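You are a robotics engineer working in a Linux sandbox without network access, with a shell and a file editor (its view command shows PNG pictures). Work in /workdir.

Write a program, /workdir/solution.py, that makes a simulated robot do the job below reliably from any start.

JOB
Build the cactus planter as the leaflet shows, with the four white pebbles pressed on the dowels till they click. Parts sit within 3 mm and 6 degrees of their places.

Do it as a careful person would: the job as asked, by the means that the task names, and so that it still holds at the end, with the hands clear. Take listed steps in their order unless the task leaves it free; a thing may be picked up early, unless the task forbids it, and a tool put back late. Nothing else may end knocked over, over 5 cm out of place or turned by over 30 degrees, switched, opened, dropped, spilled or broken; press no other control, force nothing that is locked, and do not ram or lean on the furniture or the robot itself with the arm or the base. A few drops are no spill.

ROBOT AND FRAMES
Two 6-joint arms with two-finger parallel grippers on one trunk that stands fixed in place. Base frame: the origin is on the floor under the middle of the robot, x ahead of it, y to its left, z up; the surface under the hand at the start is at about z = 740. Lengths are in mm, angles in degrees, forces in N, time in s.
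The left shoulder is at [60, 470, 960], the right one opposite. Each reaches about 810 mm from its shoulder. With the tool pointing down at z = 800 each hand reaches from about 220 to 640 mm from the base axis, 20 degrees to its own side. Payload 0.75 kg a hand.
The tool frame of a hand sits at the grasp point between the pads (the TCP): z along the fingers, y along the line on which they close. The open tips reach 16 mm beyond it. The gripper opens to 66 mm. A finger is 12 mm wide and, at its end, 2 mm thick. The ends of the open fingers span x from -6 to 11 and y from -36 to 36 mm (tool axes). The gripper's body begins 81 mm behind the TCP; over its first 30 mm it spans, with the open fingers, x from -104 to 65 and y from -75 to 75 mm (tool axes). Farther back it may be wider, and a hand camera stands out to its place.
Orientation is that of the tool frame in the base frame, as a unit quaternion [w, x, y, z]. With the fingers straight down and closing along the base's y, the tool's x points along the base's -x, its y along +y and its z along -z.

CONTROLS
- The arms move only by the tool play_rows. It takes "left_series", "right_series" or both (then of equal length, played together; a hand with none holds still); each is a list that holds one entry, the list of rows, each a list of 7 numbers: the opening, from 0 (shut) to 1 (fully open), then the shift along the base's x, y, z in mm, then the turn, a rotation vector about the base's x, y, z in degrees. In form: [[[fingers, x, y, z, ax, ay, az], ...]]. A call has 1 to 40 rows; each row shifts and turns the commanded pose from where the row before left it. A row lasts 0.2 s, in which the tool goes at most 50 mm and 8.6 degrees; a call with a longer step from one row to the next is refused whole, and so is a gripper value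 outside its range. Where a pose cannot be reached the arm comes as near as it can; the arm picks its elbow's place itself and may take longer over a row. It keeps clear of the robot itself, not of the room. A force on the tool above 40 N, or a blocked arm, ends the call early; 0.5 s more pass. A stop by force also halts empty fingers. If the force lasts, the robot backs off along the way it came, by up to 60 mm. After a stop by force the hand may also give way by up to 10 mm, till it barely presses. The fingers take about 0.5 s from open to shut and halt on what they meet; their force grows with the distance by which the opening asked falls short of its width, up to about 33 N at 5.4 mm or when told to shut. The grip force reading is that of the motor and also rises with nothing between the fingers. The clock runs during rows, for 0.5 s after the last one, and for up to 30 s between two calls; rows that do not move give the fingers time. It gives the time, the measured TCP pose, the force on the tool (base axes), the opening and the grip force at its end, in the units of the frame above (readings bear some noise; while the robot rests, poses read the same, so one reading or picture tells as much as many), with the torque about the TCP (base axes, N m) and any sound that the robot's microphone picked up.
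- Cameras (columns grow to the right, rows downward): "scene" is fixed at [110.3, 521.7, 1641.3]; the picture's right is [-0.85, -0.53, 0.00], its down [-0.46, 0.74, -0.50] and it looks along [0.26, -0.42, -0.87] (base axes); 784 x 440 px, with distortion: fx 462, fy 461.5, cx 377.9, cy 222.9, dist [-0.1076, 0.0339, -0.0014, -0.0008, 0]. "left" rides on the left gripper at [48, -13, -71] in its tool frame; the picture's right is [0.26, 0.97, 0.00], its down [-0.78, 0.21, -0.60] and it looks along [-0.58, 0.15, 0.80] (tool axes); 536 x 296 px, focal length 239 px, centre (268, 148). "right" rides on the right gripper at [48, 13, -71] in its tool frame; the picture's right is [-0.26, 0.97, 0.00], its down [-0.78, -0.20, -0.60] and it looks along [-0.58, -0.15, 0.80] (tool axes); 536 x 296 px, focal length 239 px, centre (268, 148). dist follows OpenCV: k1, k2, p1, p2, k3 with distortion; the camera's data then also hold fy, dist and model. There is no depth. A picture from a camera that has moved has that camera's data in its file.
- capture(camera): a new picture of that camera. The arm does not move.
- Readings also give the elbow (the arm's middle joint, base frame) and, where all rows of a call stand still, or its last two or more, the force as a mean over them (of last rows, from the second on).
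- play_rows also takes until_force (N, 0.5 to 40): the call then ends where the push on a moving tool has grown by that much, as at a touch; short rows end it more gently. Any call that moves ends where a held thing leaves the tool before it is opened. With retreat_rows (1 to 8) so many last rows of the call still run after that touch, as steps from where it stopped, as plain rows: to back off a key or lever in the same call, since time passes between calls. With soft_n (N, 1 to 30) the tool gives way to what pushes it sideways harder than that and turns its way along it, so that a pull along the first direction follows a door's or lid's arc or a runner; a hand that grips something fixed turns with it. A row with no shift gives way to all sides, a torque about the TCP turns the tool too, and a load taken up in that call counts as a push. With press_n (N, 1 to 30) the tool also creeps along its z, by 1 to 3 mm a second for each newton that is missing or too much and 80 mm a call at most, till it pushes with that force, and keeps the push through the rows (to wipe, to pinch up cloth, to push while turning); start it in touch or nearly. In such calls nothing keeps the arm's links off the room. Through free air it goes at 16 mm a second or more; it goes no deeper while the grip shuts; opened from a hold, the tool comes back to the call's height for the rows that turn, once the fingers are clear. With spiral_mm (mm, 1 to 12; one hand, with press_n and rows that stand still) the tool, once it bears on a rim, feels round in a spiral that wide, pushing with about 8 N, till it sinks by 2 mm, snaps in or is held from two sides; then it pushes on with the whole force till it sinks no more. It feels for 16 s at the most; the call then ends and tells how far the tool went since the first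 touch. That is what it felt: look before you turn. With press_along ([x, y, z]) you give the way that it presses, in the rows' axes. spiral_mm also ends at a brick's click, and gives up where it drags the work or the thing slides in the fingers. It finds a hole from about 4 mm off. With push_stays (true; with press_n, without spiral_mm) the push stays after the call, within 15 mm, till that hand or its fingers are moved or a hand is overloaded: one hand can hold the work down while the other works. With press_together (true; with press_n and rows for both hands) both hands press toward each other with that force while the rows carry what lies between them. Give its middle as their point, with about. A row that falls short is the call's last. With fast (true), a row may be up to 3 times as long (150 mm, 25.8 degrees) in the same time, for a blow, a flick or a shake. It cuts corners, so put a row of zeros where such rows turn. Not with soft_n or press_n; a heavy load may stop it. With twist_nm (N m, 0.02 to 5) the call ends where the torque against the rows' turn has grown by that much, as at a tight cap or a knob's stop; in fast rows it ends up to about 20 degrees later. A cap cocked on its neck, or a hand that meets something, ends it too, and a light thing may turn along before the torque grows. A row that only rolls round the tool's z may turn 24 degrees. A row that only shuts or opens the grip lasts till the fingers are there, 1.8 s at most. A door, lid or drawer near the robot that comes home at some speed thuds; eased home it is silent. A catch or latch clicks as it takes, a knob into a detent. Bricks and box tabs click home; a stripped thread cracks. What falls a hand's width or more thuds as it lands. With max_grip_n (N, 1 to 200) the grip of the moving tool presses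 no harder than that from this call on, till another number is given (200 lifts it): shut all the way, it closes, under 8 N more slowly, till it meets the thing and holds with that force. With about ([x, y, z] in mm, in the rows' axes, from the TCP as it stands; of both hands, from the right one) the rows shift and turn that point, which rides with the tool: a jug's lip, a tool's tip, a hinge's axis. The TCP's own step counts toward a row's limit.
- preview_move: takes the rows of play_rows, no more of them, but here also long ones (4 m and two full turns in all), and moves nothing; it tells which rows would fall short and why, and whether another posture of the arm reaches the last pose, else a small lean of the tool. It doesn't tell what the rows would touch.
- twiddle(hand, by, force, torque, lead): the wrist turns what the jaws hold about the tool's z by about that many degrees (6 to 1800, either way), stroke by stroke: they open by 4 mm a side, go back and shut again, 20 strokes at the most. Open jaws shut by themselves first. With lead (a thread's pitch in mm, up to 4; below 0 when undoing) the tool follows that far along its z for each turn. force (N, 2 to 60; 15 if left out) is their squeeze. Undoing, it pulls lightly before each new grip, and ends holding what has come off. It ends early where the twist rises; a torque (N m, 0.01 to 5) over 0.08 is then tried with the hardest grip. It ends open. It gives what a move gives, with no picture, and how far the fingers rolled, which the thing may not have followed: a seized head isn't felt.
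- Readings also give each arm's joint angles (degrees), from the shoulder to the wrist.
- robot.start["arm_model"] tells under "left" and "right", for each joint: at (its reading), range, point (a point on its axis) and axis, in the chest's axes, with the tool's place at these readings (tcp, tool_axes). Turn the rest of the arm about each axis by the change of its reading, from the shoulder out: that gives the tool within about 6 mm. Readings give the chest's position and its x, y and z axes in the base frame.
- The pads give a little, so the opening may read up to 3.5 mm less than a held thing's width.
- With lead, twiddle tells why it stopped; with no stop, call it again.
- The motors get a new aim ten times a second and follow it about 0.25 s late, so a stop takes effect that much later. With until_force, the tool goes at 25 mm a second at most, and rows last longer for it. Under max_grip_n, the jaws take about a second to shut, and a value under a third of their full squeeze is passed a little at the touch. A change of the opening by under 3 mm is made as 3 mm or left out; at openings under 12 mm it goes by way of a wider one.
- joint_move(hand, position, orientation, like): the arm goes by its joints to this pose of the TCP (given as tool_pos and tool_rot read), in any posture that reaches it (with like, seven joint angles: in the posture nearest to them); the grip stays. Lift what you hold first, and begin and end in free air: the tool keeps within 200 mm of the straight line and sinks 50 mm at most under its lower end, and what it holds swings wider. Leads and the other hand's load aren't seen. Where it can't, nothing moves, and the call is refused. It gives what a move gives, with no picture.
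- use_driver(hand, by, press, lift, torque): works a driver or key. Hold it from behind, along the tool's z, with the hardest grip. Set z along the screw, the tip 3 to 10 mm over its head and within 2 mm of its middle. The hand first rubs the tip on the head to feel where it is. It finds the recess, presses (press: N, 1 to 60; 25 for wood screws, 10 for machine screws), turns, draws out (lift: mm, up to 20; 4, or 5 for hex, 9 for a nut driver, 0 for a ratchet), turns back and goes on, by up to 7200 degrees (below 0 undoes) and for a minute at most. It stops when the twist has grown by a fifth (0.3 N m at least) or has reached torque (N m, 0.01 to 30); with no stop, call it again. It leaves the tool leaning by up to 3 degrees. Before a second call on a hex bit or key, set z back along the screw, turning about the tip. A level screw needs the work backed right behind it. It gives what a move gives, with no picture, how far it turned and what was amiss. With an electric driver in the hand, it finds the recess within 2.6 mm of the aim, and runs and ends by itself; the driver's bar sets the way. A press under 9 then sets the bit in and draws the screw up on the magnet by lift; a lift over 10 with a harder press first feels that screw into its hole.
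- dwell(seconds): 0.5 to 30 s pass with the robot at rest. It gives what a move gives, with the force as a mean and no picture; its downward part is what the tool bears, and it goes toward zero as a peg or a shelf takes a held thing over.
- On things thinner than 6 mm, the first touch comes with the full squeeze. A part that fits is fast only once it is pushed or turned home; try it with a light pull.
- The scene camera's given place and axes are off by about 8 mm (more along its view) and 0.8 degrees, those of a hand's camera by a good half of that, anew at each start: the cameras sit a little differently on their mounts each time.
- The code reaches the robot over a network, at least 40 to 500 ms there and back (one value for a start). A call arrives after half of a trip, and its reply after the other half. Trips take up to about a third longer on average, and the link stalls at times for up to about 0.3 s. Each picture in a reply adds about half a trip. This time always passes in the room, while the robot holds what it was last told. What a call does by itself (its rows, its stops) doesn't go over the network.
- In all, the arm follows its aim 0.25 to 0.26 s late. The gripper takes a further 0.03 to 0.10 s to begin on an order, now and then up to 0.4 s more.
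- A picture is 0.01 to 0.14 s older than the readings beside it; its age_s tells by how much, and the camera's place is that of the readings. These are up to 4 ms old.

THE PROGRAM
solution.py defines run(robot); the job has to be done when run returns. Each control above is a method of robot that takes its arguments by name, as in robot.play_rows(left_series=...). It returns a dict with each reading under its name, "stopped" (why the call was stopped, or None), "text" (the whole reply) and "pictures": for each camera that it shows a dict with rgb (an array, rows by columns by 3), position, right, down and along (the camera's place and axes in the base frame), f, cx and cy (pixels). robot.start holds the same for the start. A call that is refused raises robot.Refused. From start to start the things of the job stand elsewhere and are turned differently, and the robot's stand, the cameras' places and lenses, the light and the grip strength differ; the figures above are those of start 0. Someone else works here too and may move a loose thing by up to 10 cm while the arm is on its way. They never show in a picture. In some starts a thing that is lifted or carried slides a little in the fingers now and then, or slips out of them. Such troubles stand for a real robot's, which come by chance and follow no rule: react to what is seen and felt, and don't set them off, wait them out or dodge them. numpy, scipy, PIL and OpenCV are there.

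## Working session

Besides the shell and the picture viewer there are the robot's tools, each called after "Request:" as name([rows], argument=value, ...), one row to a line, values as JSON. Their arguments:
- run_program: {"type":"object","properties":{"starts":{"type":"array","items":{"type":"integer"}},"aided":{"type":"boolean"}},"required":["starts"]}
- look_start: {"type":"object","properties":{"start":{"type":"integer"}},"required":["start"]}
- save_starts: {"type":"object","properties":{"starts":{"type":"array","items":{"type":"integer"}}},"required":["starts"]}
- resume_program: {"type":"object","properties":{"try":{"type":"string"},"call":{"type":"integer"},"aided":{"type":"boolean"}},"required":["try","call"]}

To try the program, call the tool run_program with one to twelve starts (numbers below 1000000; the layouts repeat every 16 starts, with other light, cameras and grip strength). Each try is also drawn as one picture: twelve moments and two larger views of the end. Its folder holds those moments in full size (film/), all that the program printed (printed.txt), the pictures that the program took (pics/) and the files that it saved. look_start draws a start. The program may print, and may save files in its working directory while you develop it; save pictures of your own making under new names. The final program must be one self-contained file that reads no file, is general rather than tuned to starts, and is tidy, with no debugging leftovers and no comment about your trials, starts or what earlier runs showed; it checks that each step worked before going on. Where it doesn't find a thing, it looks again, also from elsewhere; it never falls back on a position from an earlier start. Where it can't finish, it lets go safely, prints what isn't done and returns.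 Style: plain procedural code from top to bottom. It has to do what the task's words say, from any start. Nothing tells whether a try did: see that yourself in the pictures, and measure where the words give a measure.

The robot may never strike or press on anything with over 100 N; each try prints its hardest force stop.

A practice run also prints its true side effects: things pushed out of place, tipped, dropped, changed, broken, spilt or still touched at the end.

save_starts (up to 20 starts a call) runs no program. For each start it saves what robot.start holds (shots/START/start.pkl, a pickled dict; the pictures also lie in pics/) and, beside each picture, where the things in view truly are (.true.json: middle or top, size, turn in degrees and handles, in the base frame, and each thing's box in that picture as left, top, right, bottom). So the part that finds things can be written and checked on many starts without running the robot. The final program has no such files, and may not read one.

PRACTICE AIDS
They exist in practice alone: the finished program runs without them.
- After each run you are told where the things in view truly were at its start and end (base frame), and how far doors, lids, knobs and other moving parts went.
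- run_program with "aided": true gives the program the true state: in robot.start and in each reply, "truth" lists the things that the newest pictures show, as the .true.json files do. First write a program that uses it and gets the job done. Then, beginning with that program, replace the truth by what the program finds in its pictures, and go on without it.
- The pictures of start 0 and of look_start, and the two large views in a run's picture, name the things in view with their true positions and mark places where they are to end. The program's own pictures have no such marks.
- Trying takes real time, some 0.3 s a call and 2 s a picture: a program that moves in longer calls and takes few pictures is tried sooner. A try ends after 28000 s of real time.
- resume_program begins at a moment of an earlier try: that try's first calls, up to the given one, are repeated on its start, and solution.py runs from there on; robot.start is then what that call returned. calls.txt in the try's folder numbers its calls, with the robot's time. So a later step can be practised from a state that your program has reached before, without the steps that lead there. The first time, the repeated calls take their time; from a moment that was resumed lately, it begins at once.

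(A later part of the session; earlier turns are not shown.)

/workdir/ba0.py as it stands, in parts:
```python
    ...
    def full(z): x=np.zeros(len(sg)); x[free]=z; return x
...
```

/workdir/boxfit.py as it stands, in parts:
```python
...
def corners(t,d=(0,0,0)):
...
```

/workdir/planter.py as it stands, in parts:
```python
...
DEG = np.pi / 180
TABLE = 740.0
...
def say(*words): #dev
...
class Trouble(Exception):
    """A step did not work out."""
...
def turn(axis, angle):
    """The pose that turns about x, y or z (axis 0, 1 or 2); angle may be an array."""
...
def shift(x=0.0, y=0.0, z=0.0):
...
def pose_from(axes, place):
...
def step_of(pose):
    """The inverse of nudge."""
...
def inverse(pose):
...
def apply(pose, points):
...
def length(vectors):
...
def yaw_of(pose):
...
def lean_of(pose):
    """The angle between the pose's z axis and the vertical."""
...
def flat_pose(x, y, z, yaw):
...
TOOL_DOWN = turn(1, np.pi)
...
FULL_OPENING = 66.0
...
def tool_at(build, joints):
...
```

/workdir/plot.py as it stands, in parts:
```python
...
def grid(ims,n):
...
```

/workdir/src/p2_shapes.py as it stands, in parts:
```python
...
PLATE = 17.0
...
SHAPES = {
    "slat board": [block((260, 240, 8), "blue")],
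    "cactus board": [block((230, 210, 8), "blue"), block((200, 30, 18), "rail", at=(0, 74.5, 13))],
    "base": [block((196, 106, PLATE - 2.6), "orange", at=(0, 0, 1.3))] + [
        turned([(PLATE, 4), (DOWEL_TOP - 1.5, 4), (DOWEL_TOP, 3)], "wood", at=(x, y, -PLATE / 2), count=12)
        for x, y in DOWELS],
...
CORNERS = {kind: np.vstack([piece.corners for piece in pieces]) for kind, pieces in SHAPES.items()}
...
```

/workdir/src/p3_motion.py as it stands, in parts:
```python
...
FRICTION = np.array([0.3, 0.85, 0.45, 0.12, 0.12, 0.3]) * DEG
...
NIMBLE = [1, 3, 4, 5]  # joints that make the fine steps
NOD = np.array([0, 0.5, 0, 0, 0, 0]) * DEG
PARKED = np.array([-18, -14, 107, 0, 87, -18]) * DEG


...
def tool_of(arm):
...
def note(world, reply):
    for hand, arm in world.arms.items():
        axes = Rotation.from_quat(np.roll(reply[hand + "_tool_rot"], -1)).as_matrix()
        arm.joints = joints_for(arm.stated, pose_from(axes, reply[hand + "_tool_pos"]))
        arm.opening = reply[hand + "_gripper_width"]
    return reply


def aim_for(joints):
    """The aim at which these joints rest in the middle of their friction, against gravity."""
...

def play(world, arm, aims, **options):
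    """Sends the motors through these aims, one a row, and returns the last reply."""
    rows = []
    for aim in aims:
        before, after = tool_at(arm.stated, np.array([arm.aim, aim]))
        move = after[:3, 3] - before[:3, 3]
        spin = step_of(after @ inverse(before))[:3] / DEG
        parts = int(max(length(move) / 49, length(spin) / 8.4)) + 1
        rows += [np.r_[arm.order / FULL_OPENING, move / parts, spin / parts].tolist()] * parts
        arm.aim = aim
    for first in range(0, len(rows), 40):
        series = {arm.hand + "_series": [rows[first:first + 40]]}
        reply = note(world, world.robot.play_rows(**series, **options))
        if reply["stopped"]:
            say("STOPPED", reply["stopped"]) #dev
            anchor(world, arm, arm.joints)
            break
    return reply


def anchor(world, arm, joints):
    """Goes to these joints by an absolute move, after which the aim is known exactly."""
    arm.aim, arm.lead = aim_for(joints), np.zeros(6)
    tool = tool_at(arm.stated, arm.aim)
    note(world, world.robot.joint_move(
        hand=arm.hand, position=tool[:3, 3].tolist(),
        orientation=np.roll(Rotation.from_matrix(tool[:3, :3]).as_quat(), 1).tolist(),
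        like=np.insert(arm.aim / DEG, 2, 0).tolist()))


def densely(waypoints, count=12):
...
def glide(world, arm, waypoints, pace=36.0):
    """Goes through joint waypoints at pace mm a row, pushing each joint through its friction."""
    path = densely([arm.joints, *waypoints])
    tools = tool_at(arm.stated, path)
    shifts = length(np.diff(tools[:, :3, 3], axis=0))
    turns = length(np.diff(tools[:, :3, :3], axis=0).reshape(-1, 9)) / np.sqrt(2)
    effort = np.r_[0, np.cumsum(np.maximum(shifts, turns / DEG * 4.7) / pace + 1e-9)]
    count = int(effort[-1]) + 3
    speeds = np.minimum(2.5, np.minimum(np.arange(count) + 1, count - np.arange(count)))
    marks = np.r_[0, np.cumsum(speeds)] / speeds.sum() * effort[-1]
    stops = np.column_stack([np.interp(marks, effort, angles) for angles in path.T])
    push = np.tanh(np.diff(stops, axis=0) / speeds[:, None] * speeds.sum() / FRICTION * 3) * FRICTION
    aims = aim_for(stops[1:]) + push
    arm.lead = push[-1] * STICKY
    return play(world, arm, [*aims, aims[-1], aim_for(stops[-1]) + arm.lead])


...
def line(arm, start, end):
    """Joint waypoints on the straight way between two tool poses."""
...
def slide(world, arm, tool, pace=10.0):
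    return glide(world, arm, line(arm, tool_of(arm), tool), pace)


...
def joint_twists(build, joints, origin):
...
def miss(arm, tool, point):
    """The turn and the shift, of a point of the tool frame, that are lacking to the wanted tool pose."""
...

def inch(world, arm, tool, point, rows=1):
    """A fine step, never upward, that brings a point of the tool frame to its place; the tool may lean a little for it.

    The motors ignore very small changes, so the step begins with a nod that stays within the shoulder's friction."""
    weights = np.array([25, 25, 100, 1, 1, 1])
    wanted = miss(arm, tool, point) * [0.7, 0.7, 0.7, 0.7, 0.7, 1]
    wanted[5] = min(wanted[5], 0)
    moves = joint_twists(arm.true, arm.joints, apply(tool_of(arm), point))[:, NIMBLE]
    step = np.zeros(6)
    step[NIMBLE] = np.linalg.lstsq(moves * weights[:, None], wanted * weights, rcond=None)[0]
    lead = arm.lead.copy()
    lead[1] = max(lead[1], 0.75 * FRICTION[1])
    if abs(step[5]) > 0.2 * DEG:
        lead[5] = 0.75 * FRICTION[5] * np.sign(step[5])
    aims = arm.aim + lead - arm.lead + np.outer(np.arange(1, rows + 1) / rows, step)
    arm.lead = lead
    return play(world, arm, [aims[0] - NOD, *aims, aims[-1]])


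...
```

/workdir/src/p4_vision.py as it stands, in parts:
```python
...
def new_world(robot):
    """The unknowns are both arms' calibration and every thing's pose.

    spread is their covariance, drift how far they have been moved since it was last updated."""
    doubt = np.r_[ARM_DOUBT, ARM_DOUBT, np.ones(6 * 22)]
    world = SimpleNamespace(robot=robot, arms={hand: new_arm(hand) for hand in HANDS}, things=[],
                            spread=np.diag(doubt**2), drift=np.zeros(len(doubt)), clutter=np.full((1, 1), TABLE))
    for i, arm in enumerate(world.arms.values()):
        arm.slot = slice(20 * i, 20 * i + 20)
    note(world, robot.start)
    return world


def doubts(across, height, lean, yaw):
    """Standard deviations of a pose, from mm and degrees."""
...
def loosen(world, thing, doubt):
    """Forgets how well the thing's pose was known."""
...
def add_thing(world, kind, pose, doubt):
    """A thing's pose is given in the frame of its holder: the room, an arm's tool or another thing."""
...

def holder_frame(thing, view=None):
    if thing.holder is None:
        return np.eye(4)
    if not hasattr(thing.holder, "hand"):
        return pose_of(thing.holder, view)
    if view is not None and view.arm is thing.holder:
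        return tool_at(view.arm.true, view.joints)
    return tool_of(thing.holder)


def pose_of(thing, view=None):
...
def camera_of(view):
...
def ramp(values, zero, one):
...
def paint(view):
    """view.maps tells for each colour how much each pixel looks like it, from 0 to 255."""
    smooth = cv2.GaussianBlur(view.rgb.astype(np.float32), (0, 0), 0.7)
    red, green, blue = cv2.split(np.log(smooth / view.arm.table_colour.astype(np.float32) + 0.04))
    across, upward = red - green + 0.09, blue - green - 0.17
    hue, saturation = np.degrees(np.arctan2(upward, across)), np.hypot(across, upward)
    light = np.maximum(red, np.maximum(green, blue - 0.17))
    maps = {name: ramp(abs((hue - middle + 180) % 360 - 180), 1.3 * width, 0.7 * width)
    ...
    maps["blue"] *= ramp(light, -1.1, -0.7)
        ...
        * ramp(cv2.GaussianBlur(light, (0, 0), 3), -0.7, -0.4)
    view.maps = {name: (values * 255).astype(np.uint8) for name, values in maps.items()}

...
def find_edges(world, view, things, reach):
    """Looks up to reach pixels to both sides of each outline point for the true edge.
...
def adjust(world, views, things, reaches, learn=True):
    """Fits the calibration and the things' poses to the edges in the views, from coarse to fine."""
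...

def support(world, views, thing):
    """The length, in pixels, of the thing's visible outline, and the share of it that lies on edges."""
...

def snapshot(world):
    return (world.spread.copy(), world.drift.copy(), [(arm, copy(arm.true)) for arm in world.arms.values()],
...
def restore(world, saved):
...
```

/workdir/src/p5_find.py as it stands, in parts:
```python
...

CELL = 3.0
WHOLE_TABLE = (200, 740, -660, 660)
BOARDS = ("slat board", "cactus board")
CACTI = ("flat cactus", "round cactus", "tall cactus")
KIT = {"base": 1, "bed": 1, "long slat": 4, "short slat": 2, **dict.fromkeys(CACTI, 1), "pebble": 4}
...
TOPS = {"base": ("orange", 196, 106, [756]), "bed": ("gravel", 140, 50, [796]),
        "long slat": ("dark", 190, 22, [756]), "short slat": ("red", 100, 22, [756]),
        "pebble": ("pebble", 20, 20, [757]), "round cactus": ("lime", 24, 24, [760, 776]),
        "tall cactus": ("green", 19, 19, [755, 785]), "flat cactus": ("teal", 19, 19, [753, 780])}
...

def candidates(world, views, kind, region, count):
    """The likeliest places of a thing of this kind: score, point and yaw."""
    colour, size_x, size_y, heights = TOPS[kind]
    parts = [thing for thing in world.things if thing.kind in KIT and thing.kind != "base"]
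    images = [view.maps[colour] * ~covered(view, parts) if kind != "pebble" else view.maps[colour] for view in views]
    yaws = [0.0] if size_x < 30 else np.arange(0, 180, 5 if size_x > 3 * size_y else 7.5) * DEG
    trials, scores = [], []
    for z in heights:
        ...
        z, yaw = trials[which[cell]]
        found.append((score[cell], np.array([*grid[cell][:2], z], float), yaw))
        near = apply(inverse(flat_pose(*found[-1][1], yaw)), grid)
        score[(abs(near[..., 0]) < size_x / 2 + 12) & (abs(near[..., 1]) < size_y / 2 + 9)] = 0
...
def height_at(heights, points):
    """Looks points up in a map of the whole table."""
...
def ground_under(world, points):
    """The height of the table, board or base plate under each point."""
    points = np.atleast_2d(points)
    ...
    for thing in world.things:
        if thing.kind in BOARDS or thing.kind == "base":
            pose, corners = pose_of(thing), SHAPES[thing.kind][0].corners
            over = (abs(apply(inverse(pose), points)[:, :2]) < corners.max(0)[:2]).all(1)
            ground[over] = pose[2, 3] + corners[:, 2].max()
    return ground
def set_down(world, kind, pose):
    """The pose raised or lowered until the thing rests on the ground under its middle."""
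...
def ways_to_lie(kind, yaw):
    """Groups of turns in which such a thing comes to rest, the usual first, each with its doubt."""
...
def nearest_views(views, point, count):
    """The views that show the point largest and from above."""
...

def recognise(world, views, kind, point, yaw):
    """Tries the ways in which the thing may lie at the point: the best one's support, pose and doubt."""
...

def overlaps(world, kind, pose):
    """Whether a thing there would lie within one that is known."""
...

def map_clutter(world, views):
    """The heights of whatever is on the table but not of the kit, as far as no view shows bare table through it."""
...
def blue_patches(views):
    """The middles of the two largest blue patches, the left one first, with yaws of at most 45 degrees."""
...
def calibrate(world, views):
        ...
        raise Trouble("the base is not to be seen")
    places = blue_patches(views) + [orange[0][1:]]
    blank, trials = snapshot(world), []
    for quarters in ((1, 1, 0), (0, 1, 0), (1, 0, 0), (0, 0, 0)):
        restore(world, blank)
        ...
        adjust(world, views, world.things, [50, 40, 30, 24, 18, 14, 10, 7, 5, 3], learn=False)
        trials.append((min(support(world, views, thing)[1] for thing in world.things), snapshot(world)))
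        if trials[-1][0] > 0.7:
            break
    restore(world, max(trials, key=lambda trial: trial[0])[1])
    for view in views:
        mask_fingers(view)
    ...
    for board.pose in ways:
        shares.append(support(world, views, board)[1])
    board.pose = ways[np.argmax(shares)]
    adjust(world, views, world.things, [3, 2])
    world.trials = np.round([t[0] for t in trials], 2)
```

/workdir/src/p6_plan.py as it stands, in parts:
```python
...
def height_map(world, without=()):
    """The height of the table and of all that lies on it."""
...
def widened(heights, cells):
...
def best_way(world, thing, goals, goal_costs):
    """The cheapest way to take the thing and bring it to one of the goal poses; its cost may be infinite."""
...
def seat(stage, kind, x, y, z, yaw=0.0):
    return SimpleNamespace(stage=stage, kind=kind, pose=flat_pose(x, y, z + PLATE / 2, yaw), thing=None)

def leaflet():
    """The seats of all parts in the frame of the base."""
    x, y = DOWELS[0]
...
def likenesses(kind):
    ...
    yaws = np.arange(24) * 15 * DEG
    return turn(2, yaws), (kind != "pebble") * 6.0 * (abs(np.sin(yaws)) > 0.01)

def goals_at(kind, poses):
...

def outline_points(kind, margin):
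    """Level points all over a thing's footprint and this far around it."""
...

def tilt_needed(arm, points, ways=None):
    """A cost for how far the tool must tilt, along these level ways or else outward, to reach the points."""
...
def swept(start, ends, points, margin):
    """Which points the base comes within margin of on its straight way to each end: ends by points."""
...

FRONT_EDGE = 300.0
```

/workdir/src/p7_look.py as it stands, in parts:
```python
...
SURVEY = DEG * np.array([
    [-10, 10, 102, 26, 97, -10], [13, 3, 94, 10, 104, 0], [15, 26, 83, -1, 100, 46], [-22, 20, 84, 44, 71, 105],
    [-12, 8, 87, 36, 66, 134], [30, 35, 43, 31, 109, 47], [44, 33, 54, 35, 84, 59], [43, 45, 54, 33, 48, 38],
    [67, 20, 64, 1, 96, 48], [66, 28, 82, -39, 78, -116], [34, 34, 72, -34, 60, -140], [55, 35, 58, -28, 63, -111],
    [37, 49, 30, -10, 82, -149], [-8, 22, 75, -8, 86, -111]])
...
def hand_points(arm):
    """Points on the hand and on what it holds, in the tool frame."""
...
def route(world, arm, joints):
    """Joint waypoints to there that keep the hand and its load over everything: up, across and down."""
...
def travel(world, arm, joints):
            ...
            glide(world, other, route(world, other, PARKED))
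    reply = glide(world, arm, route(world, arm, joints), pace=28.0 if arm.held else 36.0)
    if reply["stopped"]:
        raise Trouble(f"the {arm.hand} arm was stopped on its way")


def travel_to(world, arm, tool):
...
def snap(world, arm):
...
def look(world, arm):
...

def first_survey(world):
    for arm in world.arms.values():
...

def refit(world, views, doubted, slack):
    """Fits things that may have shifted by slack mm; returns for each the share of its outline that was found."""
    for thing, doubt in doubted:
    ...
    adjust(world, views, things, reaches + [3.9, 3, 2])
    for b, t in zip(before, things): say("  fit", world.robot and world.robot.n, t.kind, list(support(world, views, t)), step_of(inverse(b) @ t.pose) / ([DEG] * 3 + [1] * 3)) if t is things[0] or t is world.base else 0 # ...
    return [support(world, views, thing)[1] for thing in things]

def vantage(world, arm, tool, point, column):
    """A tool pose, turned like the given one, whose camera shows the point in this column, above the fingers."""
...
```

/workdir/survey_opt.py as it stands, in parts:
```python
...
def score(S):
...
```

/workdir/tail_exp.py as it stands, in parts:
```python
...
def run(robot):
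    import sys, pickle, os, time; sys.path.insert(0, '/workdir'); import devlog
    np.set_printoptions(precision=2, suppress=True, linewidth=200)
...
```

```bash
cd /workdir && cp -r src src_ctx4 && python - <<'E'
def sub(path, a, b, n=1):
    s=open(path).read(); assert s.count(a)>=1, (path, a); open(path,'w').write(s.replace(a,b) if n==0 else s.replace(a,b,n))
def cut(path, a, b, new):
    s=open(path).read(); i=s.index(a); j=s.index(b,i) if b else len(s); open(path,'w').write(s[:i]+new+s[j:])

# ---- motion
p='src/p3_motion.py'
sub(p,'''PARKED = np.array([-18, -14, 107, 0, 87, -18]) * DEG
''','''STIFFNESS = np.array([43, 265, 227, 10, 37, 10]) * 1000.0  # N mm a radian
PARKED = np.array([-18, -14, 107, 0, 87, -18]) * DEG
''')
sub(p,'''        arm.opening = reply[hand + "_gripper_width"]
    return reply''','''        arm.opening = reply[hand + "_gripper_width"]
    world.clicks += "click" in reply["text"]
    if "click" in reply["text"] or "thud" in reply["text"]: say("SOUND", [line for line in reply["text"].split("\\n") if "click" in line or "thud" in line][0]) #dev
    return reply''')
cut(p,'def play(','def anchor(','''def play(world, arm, aims):
    """Sends the motors through these aims, one a row."""
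    rows = []
    for aim in aims:
        before, after = tool_at(arm.stated, np.array([arm.aim, aim]))
        move = after[:3, 3] - before[:3, 3]
        spin = step_of(after @ inverse(before))[:3] / DEG
        parts = int(max(length(move) / 49, length(spin) / 8.4)) + 1
        rows += [np.r_[arm.order / FULL_OPENING, move / parts, spin / parts].tolist()] * parts
        arm.aim = aim
    for first in range(0, len(rows), 40):
        stopped = note(world, world.robot.play_rows(**{arm.hand + "_series": [rows[first:first + 40]]}))["stopped"]
        if stopped:
            anchor(world, arm, arm.joints)
        if arm.held and arm.opening < 3:
            stopped = "the held thing left the tool"
        if stopped:
            raise Trouble(f"the {arm.hand} arm stopped: {stopped}")


''')
sub(p,"    return play(world, arm, [*aims, aims[-1], aim_for","    play(world, arm, [*aims, aims[-1], aim_for")
sub(p,"    return glide(world, arm, line(","    glide(world, arm, line(")
cut(p,'def inch(',None,'''def fine_step(arm, point, wanted):
    """The change of the nimble joints that turns and shifts a point of the tool frame so; the tool may lean for it."""
    weights = np.array([25, 25, 100, 1, 1, 1])
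    moves = joint_twists(arm.true, arm.joints, apply(tool_of(arm), point))[:, NIMBLE]
    step = np.zeros(6)
    step[NIMBLE] = np.linalg.lstsq(moves * weights[:, None], wanted * weights, rcond=None)[0]
    return step


def inch(world, arm, tool, point, rows=1):
    """A fine step, never upward, that brings a point of the tool frame nearer to its place.

    The motors ignore very small changes, so the step begins with a nod that stays within the shoulder's friction."""
    wanted = miss(arm, tool, point) * [0.5, 0.5, 0.6, 0.5, 0.5, 1]
    wanted[5] = min(wanted[5], 0)
    step = fine_step(arm, point, wanted)
    lead = arm.lead.copy()
    lead[1] = max(lead[1], 0.75 * FRICTION[1])
    if abs(step[5]) > 0.2 * DEG:
        lead[5] = 0.75 * FRICTION[5] * np.sign(step[5])
    aims = arm.aim + lead - arm.lead + np.outer(np.arange(1, rows + 1) / rows, step)
    arm.lead = lead
    play(world, arm, [aims[0] - NOD, *aims, aims[-1]])


def wiggle(world, arm, point, radius):
    """Leads a point of the tool frame round in a level spiral and back, twisting the tool a little."""
    shares = np.arange(1, 25) / 24
    angles = shares * 7 * np.pi
    steps = [fine_step(arm, point, np.r_[0, 0, 0.2 * DEG * np.sin(0.6 * angle), np.cos(angle), np.sin(angle), 0])
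             * radius * np.sqrt(share) for share, angle in zip(shares, angles)]
    play(world, arm, [*(arm.aim + steps), arm.aim, arm.aim])


def push(world, arm, point, force):
    """Presses a point of the tool frame straight down, by aiming each joint as far on as that force bends it."""
    bend = -force * joint_twists(arm.true, arm.joints, apply(tool_of(arm), point))[5] / STIFFNESS
    play(world, arm, arm.aim + np.outer([0.25, 0.5, 0.75, 1, 1], bend))


def set_opening(world, arm, opening):
    arm.order = min(opening, FULL_OPENING)
    play(world, arm, [arm.aim] * 2)
''')

# ---- vision
p='src/p4_vision.py'
sub(p,'''things=[],
                            spread=np.diag(doubt**2), drift=np.zeros(len(doubt)), clutter=np.full((1, 1), TABLE))''','''things=[],
                            spread=np.diag(doubt**2), drift=np.zeros(len(doubt)), clutter=np.full((1, 1), TABLE),
                            base=None, seats=leaflet(), clicks=0, dice=np.random.default_rng(0))''')
sub(p,'''def holder_frame(''','''def forget(world, thing):
    world.things = [other for other in world.things if other is not thing]


def riders(world, thing):
    return [other for other in world.things if other.holder is thing]


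def holder_frame(''')
cut(p,'def support(','def snapshot(','''def support(world, views, things):
    """The length, in pixels, of the things' visible outline, and the share of it that lies on edges."""
    seen = matched = 0.0
    for view in views:
        edges = find_edges(world, view, things, 2.5)
        seen += edges.span.sum()
        matched += (edges.span * edges.trust * ramp(abs(edges.off) / np.maximum(1, 0.7 * edges.scale), 1.6, 0.6)).sum()
    return seen, matched / max(seen, 1)


''')
sub(p,'''    view.maps = {name: (values''','''    maps["planter"] = np.maximum(maps["orange"], np.maximum(maps["dark"], maps["gravel"]))
    view.maps = {name: (values''')

# ---- finding
p='src/p5_find.py'
sub(p,'''def candidates(world, views, kind, region, count):
    """The likeliest places of a thing of this kind: score, point and yaw."""
    colour, size_x, size_y, heights = TOPS[kind]
    parts = [thing for thing in world.things if thing.kind in KIT and thing.kind != "base"]
''','''def candidates(world, views, kind, region, count):
    """The likeliest places of a thing of this kind: point and yaw."""
    colour, size_x, size_y, heights = TOPS[kind]
    parts = [thing for thing in world.things if thing.kind in KIT and thing.kind != "base"]
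    if kind == "base" and world.seats[0].thing:
        colour, heights, parts = "planter", [760, 790], []
''')
sub(p,'''        found.append((score[cell], np.array([*grid[cell][:2], z], float), yaw))
        near = apply(inverse(flat_pose(*found[-1][1], yaw)), grid)''','''        found.append((np.array([*grid[cell][:2], z], float), yaw))
        near = apply(inverse(flat_pose(*found[-1][0], yaw)), grid)''')
sub(p,'''    """The height of the table, board or base plate under each point."""''','''    """The height of the table, board, base plate or seated bed under each point."""''')
sub(p,'''        if thing.kind in BOARDS or thing.kind == "base":
            pose, corners''','''        if thing.kind in (*BOARDS, "base") or thing.kind == "bed" and thing.holder is world.base:
            pose, corners''')
sub(p,"ground[over] = pose[2, 3] + corners[:, 2].max()","ground[over] = np.maximum(ground[over], pose[2, 3] + corners[:, 2].max())")
cut(p,'def recognise(','def overlaps(','''def recognise(world, views, thing, point, yaw):
    """Tries the ways in which the thing may lie at the point, gives it the best one and returns its support."""
    views, whole = nearest_views(views, point, 6), [thing] + riders(world, thing)
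    saved = snapshot(world)
    best = (-np.inf, 0.0, thing.pose, doubts(6, 4, 12, 20))
    scale = max([view.focus / length(camera_of(view)[:3, 3] - point) for view in views], default=1)
    for group in ways_to_lie(thing.kind, yaw):
        for rotation, doubt in group:
            thing.pose = set_down(world, thing.kind, shift(*point) @ rotation)
            loosen(world, thing, doubt)
            adjust(world, views, whole, [7 * scale, 4.5 * scale, 3, 2], learn=False)
            seen, share = support(world, views, whole)
            if seen > 40 and seen * (share - 0.4) > best[0]:
                best = (seen * (share - 0.4), share, thing.pose, doubt)
            restore(world, saved)
        if best[1] > 0.8:
            break
    _, share, thing.pose, doubt = best
    loosen(world, thing, doubt)
    say("  recognise", thing.kind, share, thing.pose[:3, 3], lean_of(thing.pose) / DEG) #dev
    return share


''')
cut(p,'def overlaps(','def map_clutter(','''def overlaps(world, thing):
    """Whether the thing would lie within another one."""
    points = apply(thing.pose, np.r_[np.zeros((1, 3)), SHAPES[thing.kind][0].corners * 0.3])
    for other in world.things:
        planes = SHAPES[other.kind][0].planes
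        depth = (apply(inverse(pose_of(other)), points) @ planes[:, :3].T + planes[:, 3]).max(1)
        if other is not thing and (depth < -1).mean() > 0.4:
            return True
    return False


def missing(world, kind):
    return KIT[kind] - sum(thing.kind == kind for thing in world.things)


def discover(world, views, kind, region=WHOLE_TABLE):
    """Adds the things of this kind that the views show and that are not yet known."""
    if not missing(world, kind):
        return
    for point, yaw in candidates(world, views, kind, region, KIT[kind] + 4):
        thing = add_thing(world, kind, shift(*point), doubts(6, 4, 12, 20))
        if recognise(world, views, thing, point, yaw) < FOUND or overlaps(world, thing):
            forget(world, thing)
        if not missing(world, kind):
            break


''')
sub(p,"CELL = 3.0\n","CELL = 3.0\nFOUND = 0.5  # the share of a thing's outline that must lie on edges\n")
sub(p,"places = blue_patches(views) + [orange[0][1:]]","places = blue_patches(views) + orange")
sub(p,"((1, 1, 0), (0, 1, 0), (1, 0, 0), (0, 0, 0))","((1, 1, 2), (0, 1, 2), (1, 0, 2), (0, 0, 2))")
sub(p,"support(world, views, thing)[1] for thing in world.things","support(world, views, [thing])[1] for thing in world.things")
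sub(p,"support(world, views, board)","support(world, views, [board])")
sub(p,'''    restore(world, max(trials, key=lambda trial: trial[0])[1])
''','''    share, best = max(trials, key=lambda trial: trial[0])
    say("calibrated", [trial[0] for trial in trials]) #dev
    if share < FOUND:
        restore(world, blank)
        raise Trouble("the boards and the base are not clearly seen")
    restore(world, best)
''')
sub(p,"    world.trials = np.round([t[0] for t in trials], 2)\n","    world.base = world.things[2]\n")

# ---- planning
p='src/p6_plan.py'
sub(p,"pose=flat_pose(x, y, z + PLATE / 2, yaw), thing=None)","pose=flat_pose(x, y, z + PLATE / 2, yaw), thing=None, loose=False)")
sub(p,'''    """The seats of all parts in the frame of the base."""''','''    """The seats of all parts in the frame of the base, whose x points to the robot's right."""''')
sub(p,'(kind != "pebble") * 6.0 *','(kind != "pebble") * 1.0 *')
cut(p,'def outline_points(','def tilt_needed(','FRONT_EDGE = 300.0\n\n\n')
cut(p,'\n\nFRONT_EDGE = 300.0\n',None,'') if False else None
s=open(p).read(); assert s.endswith("\n\n\nFRONT_EDGE = 300.0\n"); s=s[:-len("\n\nFRONT_EDGE = 300.0\n")]
s+='''

def proper(thing):
    """Whether a loose part lies the way up in which it is to be fitted."""
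    return pose_of(thing)[2, 2] > 0.85 or thing.kind.endswith("slat") and abs(pose_of(thing)[2, 2]) > 0.7


def ways_to_rest(thing):
    """Turns in which the thing may be let go of, so that it settles as needed, with their costs."""
    now = pose_from(pose_of(thing)[:3, :3], np.zeros(3))
    if thing.kind == "pebble":
        tilts, costs = ((0, 20, 90), (0, 2, 12)) if now[2, 2] > -0.7 else ((90, 112), (0, 2))
        return turn(0, np.array(tilts) * DEG), np.array(costs)
    if thing.kind in CACTI:
        return np.array([now, turn(0, np.pi / 2), np.eye(4)]), np.array([0 if not proper(thing) else 4, 2, 3])
    return np.array([np.eye(4), turn(0, 35 * DEG)]), np.array([0, 4])


def free_places(world, thing, site):
    """Random poses in which the thing rests on free, level ground, clear of the base's way to the site; with costs."""
    turns, turn_costs = ways_to_rest(thing)
    which = world.dice.integers(len(turns), size=3000)
    poses = turn(2, world.dice.uniform(0, 2 * np.pi, len(which))) @ turns[which]
    poses[:, :2, 3] = world.dice.uniform((FRONT_EDGE, -450), (620, 450), (len(which), 2))
    heights = height_map(world, [thing])
    ground = height_at(heights, poses[:, :3, 3])
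    poses[:, 2, 3] = ground - (CORNERS[thing.kind] @ poses[:, 2, :3].T).min(0)
    points = np.vstack([piece.points for piece in SHAPES[thing.kind]])
    points = points[::len(points) // 50] @ np.swapaxes(poses[:, :3, :3], 1, 2) + poses[:, None, :3, 3]
    free = (ground < TABLE + 10) & (points[..., 0].min(1) > FRONT_EDGE)
    free &= (height_at(widened(heights, 4), points).max(1) < ground + 2) & (height_at(heights, points).min(1) > ground - 2)
    free[free] = ~swept(world.base.pose, site[None], points[free].reshape(-1, 3), 28).reshape(-1, points.shape[1]).any(1)
    costs = turn_costs[which] + 1.5 * (height_at(widened(heights, 9), points).max(1) > ground + 2)
    return poses[free], costs[free]


def stopovers(world, thing, site):
    """Goals at which the part can be put down so that it can go on from there to a seat at the site; with costs."""
    poses, costs = free_places(world, thing, site)
    seats = np.array([site @ seat.pose for seat in world.seats if seat.kind == thing.kind and not seat.thing])
    lengthwise = (lambda pose: pose[..., :3, 0]) if thing.kind.endswith("slat") else (lambda pose: None)
    guesses = costs + world.dice.uniform(0, 1.5, len(costs))
    for ends in (thing.pose[None], seats):
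        guesses += np.min([tilt_needed(arm, poses[:, :3, 3], lengthwise(poses))
                           + tilt_needed(arm, ends[:, :3, 3], lengthwise(ends)).min() for arm in world.arms.values()], 0)
    best = np.argsort(guesses)[:20]
    poses, costs, before = poses[best], costs[best].astype(float), thing.pose
    for i, thing.pose in enumerate(poses):
        if thing.kind != "pebble":
            costs[i] += min(best_way(world, thing, *goals_at(thing.kind, seats)).cost, 30)
        else:
            costs[i] += guesses[best[i]] / 2
    thing.pose = before
    if not len(poses):
        raise Trouble(f"there is no room to put the {thing.kind} down")
    goals, turn_costs = goals_at(thing.kind, poses)
    return goals, np.repeat(costs, len(goals) // len(poses))
'''
open(p,'w').write(s)

# ---- looking
p='src/p7_look.py'
sub(p,'''    reply = glide(world, arm, route(world, arm, joints), pace=28.0 if arm.held else 36.0)
    if reply["stopped"]:
        raise Trouble(f"the {arm.hand} arm was stopped on its way")
''','''    glide(world, arm, route(world, arm, joints), pace=28.0 if arm.held else 36.0)
''')
cut(p,'def first_survey(','def refit(','')
sub(p,'''list(support(world, views, t))''','''list(support(world, views, [t]))''')
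sub(p,'''    """Fits things that may have shifted by slack mm; returns for each the share of its outline that was found."""''','''    """Fits things that may have shifted by slack mm; returns the share of their outline that was found."""''')
sub(p,"    return [support(world, views, thing)[1] for thing in things]","    return support(world, views, things)[1]")
s=open(p).read()
s+='''

def look_around(world, point):
    """Three close views of the point from different sides, by the arm that is better placed for them."""
    tilts = np.array([[a, b] for a in (-30, -15, 0, 15, 30) for b in (-25, 0, 25)])
    plans = []
    for arm in world.arms.values():
        out = point - arm.true.shoulder[:3, 3]
        cost, tools = 2 * (length(arm.joints - PARKED) < 10 * DEG), []
        for spin in (-80, 0, 80):
            turns = turn(2, np.arctan2(out[1], out[0]) + spin * DEG) @ turn(1, tilts[:, 0] * DEG) @ turn(0, tilts[:, 1] * DEG)
            options = vantage(world, arm, turns @ TOOL_DOWN, point, 0)
            cost += min(options[1], 20)
            tools += [options[0]] * (options[1] < 20)
        plans.append((cost, arm, tools))
    _, arm, tools = min(plans, key=lambda plan: plan[0])
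    arm.order = FULL_OPENING
    views = []
    for tool in tools:
        travel_to(world, arm, tool)
        views.append(look(world, arm))
    return views


def around(point, reach):
    return point[0] - reach, point[0] + reach, point[1] - reach, point[1] + reach


def find_base(world, views, region):
    """Finds the base anew, with all that is on it; its ends keep their names."""
    base = world.base
    before = base.pose
    for point, yaw in candidates(world, views, "base", region, 3):
        if recognise(world, views, base, point, yaw + np.pi * (np.cos(yaw - yaw_of(before)) < 0)) > FOUND:
            return
    base.pose = before
    raise Trouble("the base is not to be seen")


def study(world, thing):
    """Looks from nearby how a loose part lies, or where it has gone; returns it as it is now known."""
    point = thing.pose[:3, 3]
    views = look_around(world, point)
    if recognise(world, views, thing, point, yaw_of(thing.pose)) < FOUND or overlaps(world, thing):
        forget(world, thing)
        discover(world, views, thing.kind, around(point, 150))
        raise Trouble(f"the {thing.kind} is not where it was") if missing(world, thing.kind) else Moved
    return thing


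def survey(world):
    """Pictures of the whole table; they are taken from other places each time."""
    views = []
    for arm in world.arms.values():
        arm.order = FULL_OPENING
        for joints in SURVEY:
            if world.base:
                travel(world, arm, joints + world.dice.uniform(-1, 1, 6) * np.array([6, 0, 0, 6, 0, 12]) * DEG)
            else:
                glide(world, arm, [joints])
            views.append(snap(world, arm))
        travel(world, arm, PARKED) if world.base else glide(world, arm, [PARKED])
    return views
'''
open(p,'w').write(s)
E
python - <<'E'
import sys; sys.path.insert(0,'/workdir')
import os; os.chdir('/workdir')
from t import *
w=saved(40); arm=w.arms['left']; arm.order=66
T=tool_at(arm.true,densely([PARKED,*SURVEY,PARKED],10)); P=hand_points(arm)
z=(P@np.swapaxes(T[:,:3,:3],1,2)+T[:,None,:3,3])[...,2].min(1)
print(z[::10].round(), z.min()); print(T[::10,:3,3].round())
E
```

```text
[1035.  945. 1015.  903.  980. 1047. 1036. 1005.  903. 1039.  913.  905.  979.  969.  963. 1035.] 902.9418717690072
[[ 334.  560. 1051.]
 [ 372.  437.  974.]
 [ 350.  369. 1036.]
 [ 424.  375.  930.]
 [ 557.  526.  999.]
 [ 542.  460. 1067.]
 [ 432.  140. 1060.]
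 [ 371.    8. 1033.]
 [ 488.  -47.  940.]
 [ 236.   44. 1055.]
 [ 361.   90.  941.]
 [ 582.  229.  930.]
 [ 474.   18.  998.]
 [ 580.  117.  985.]
 [ 511.  560.  982.]
 [ 334.  560. 1051.]]
```

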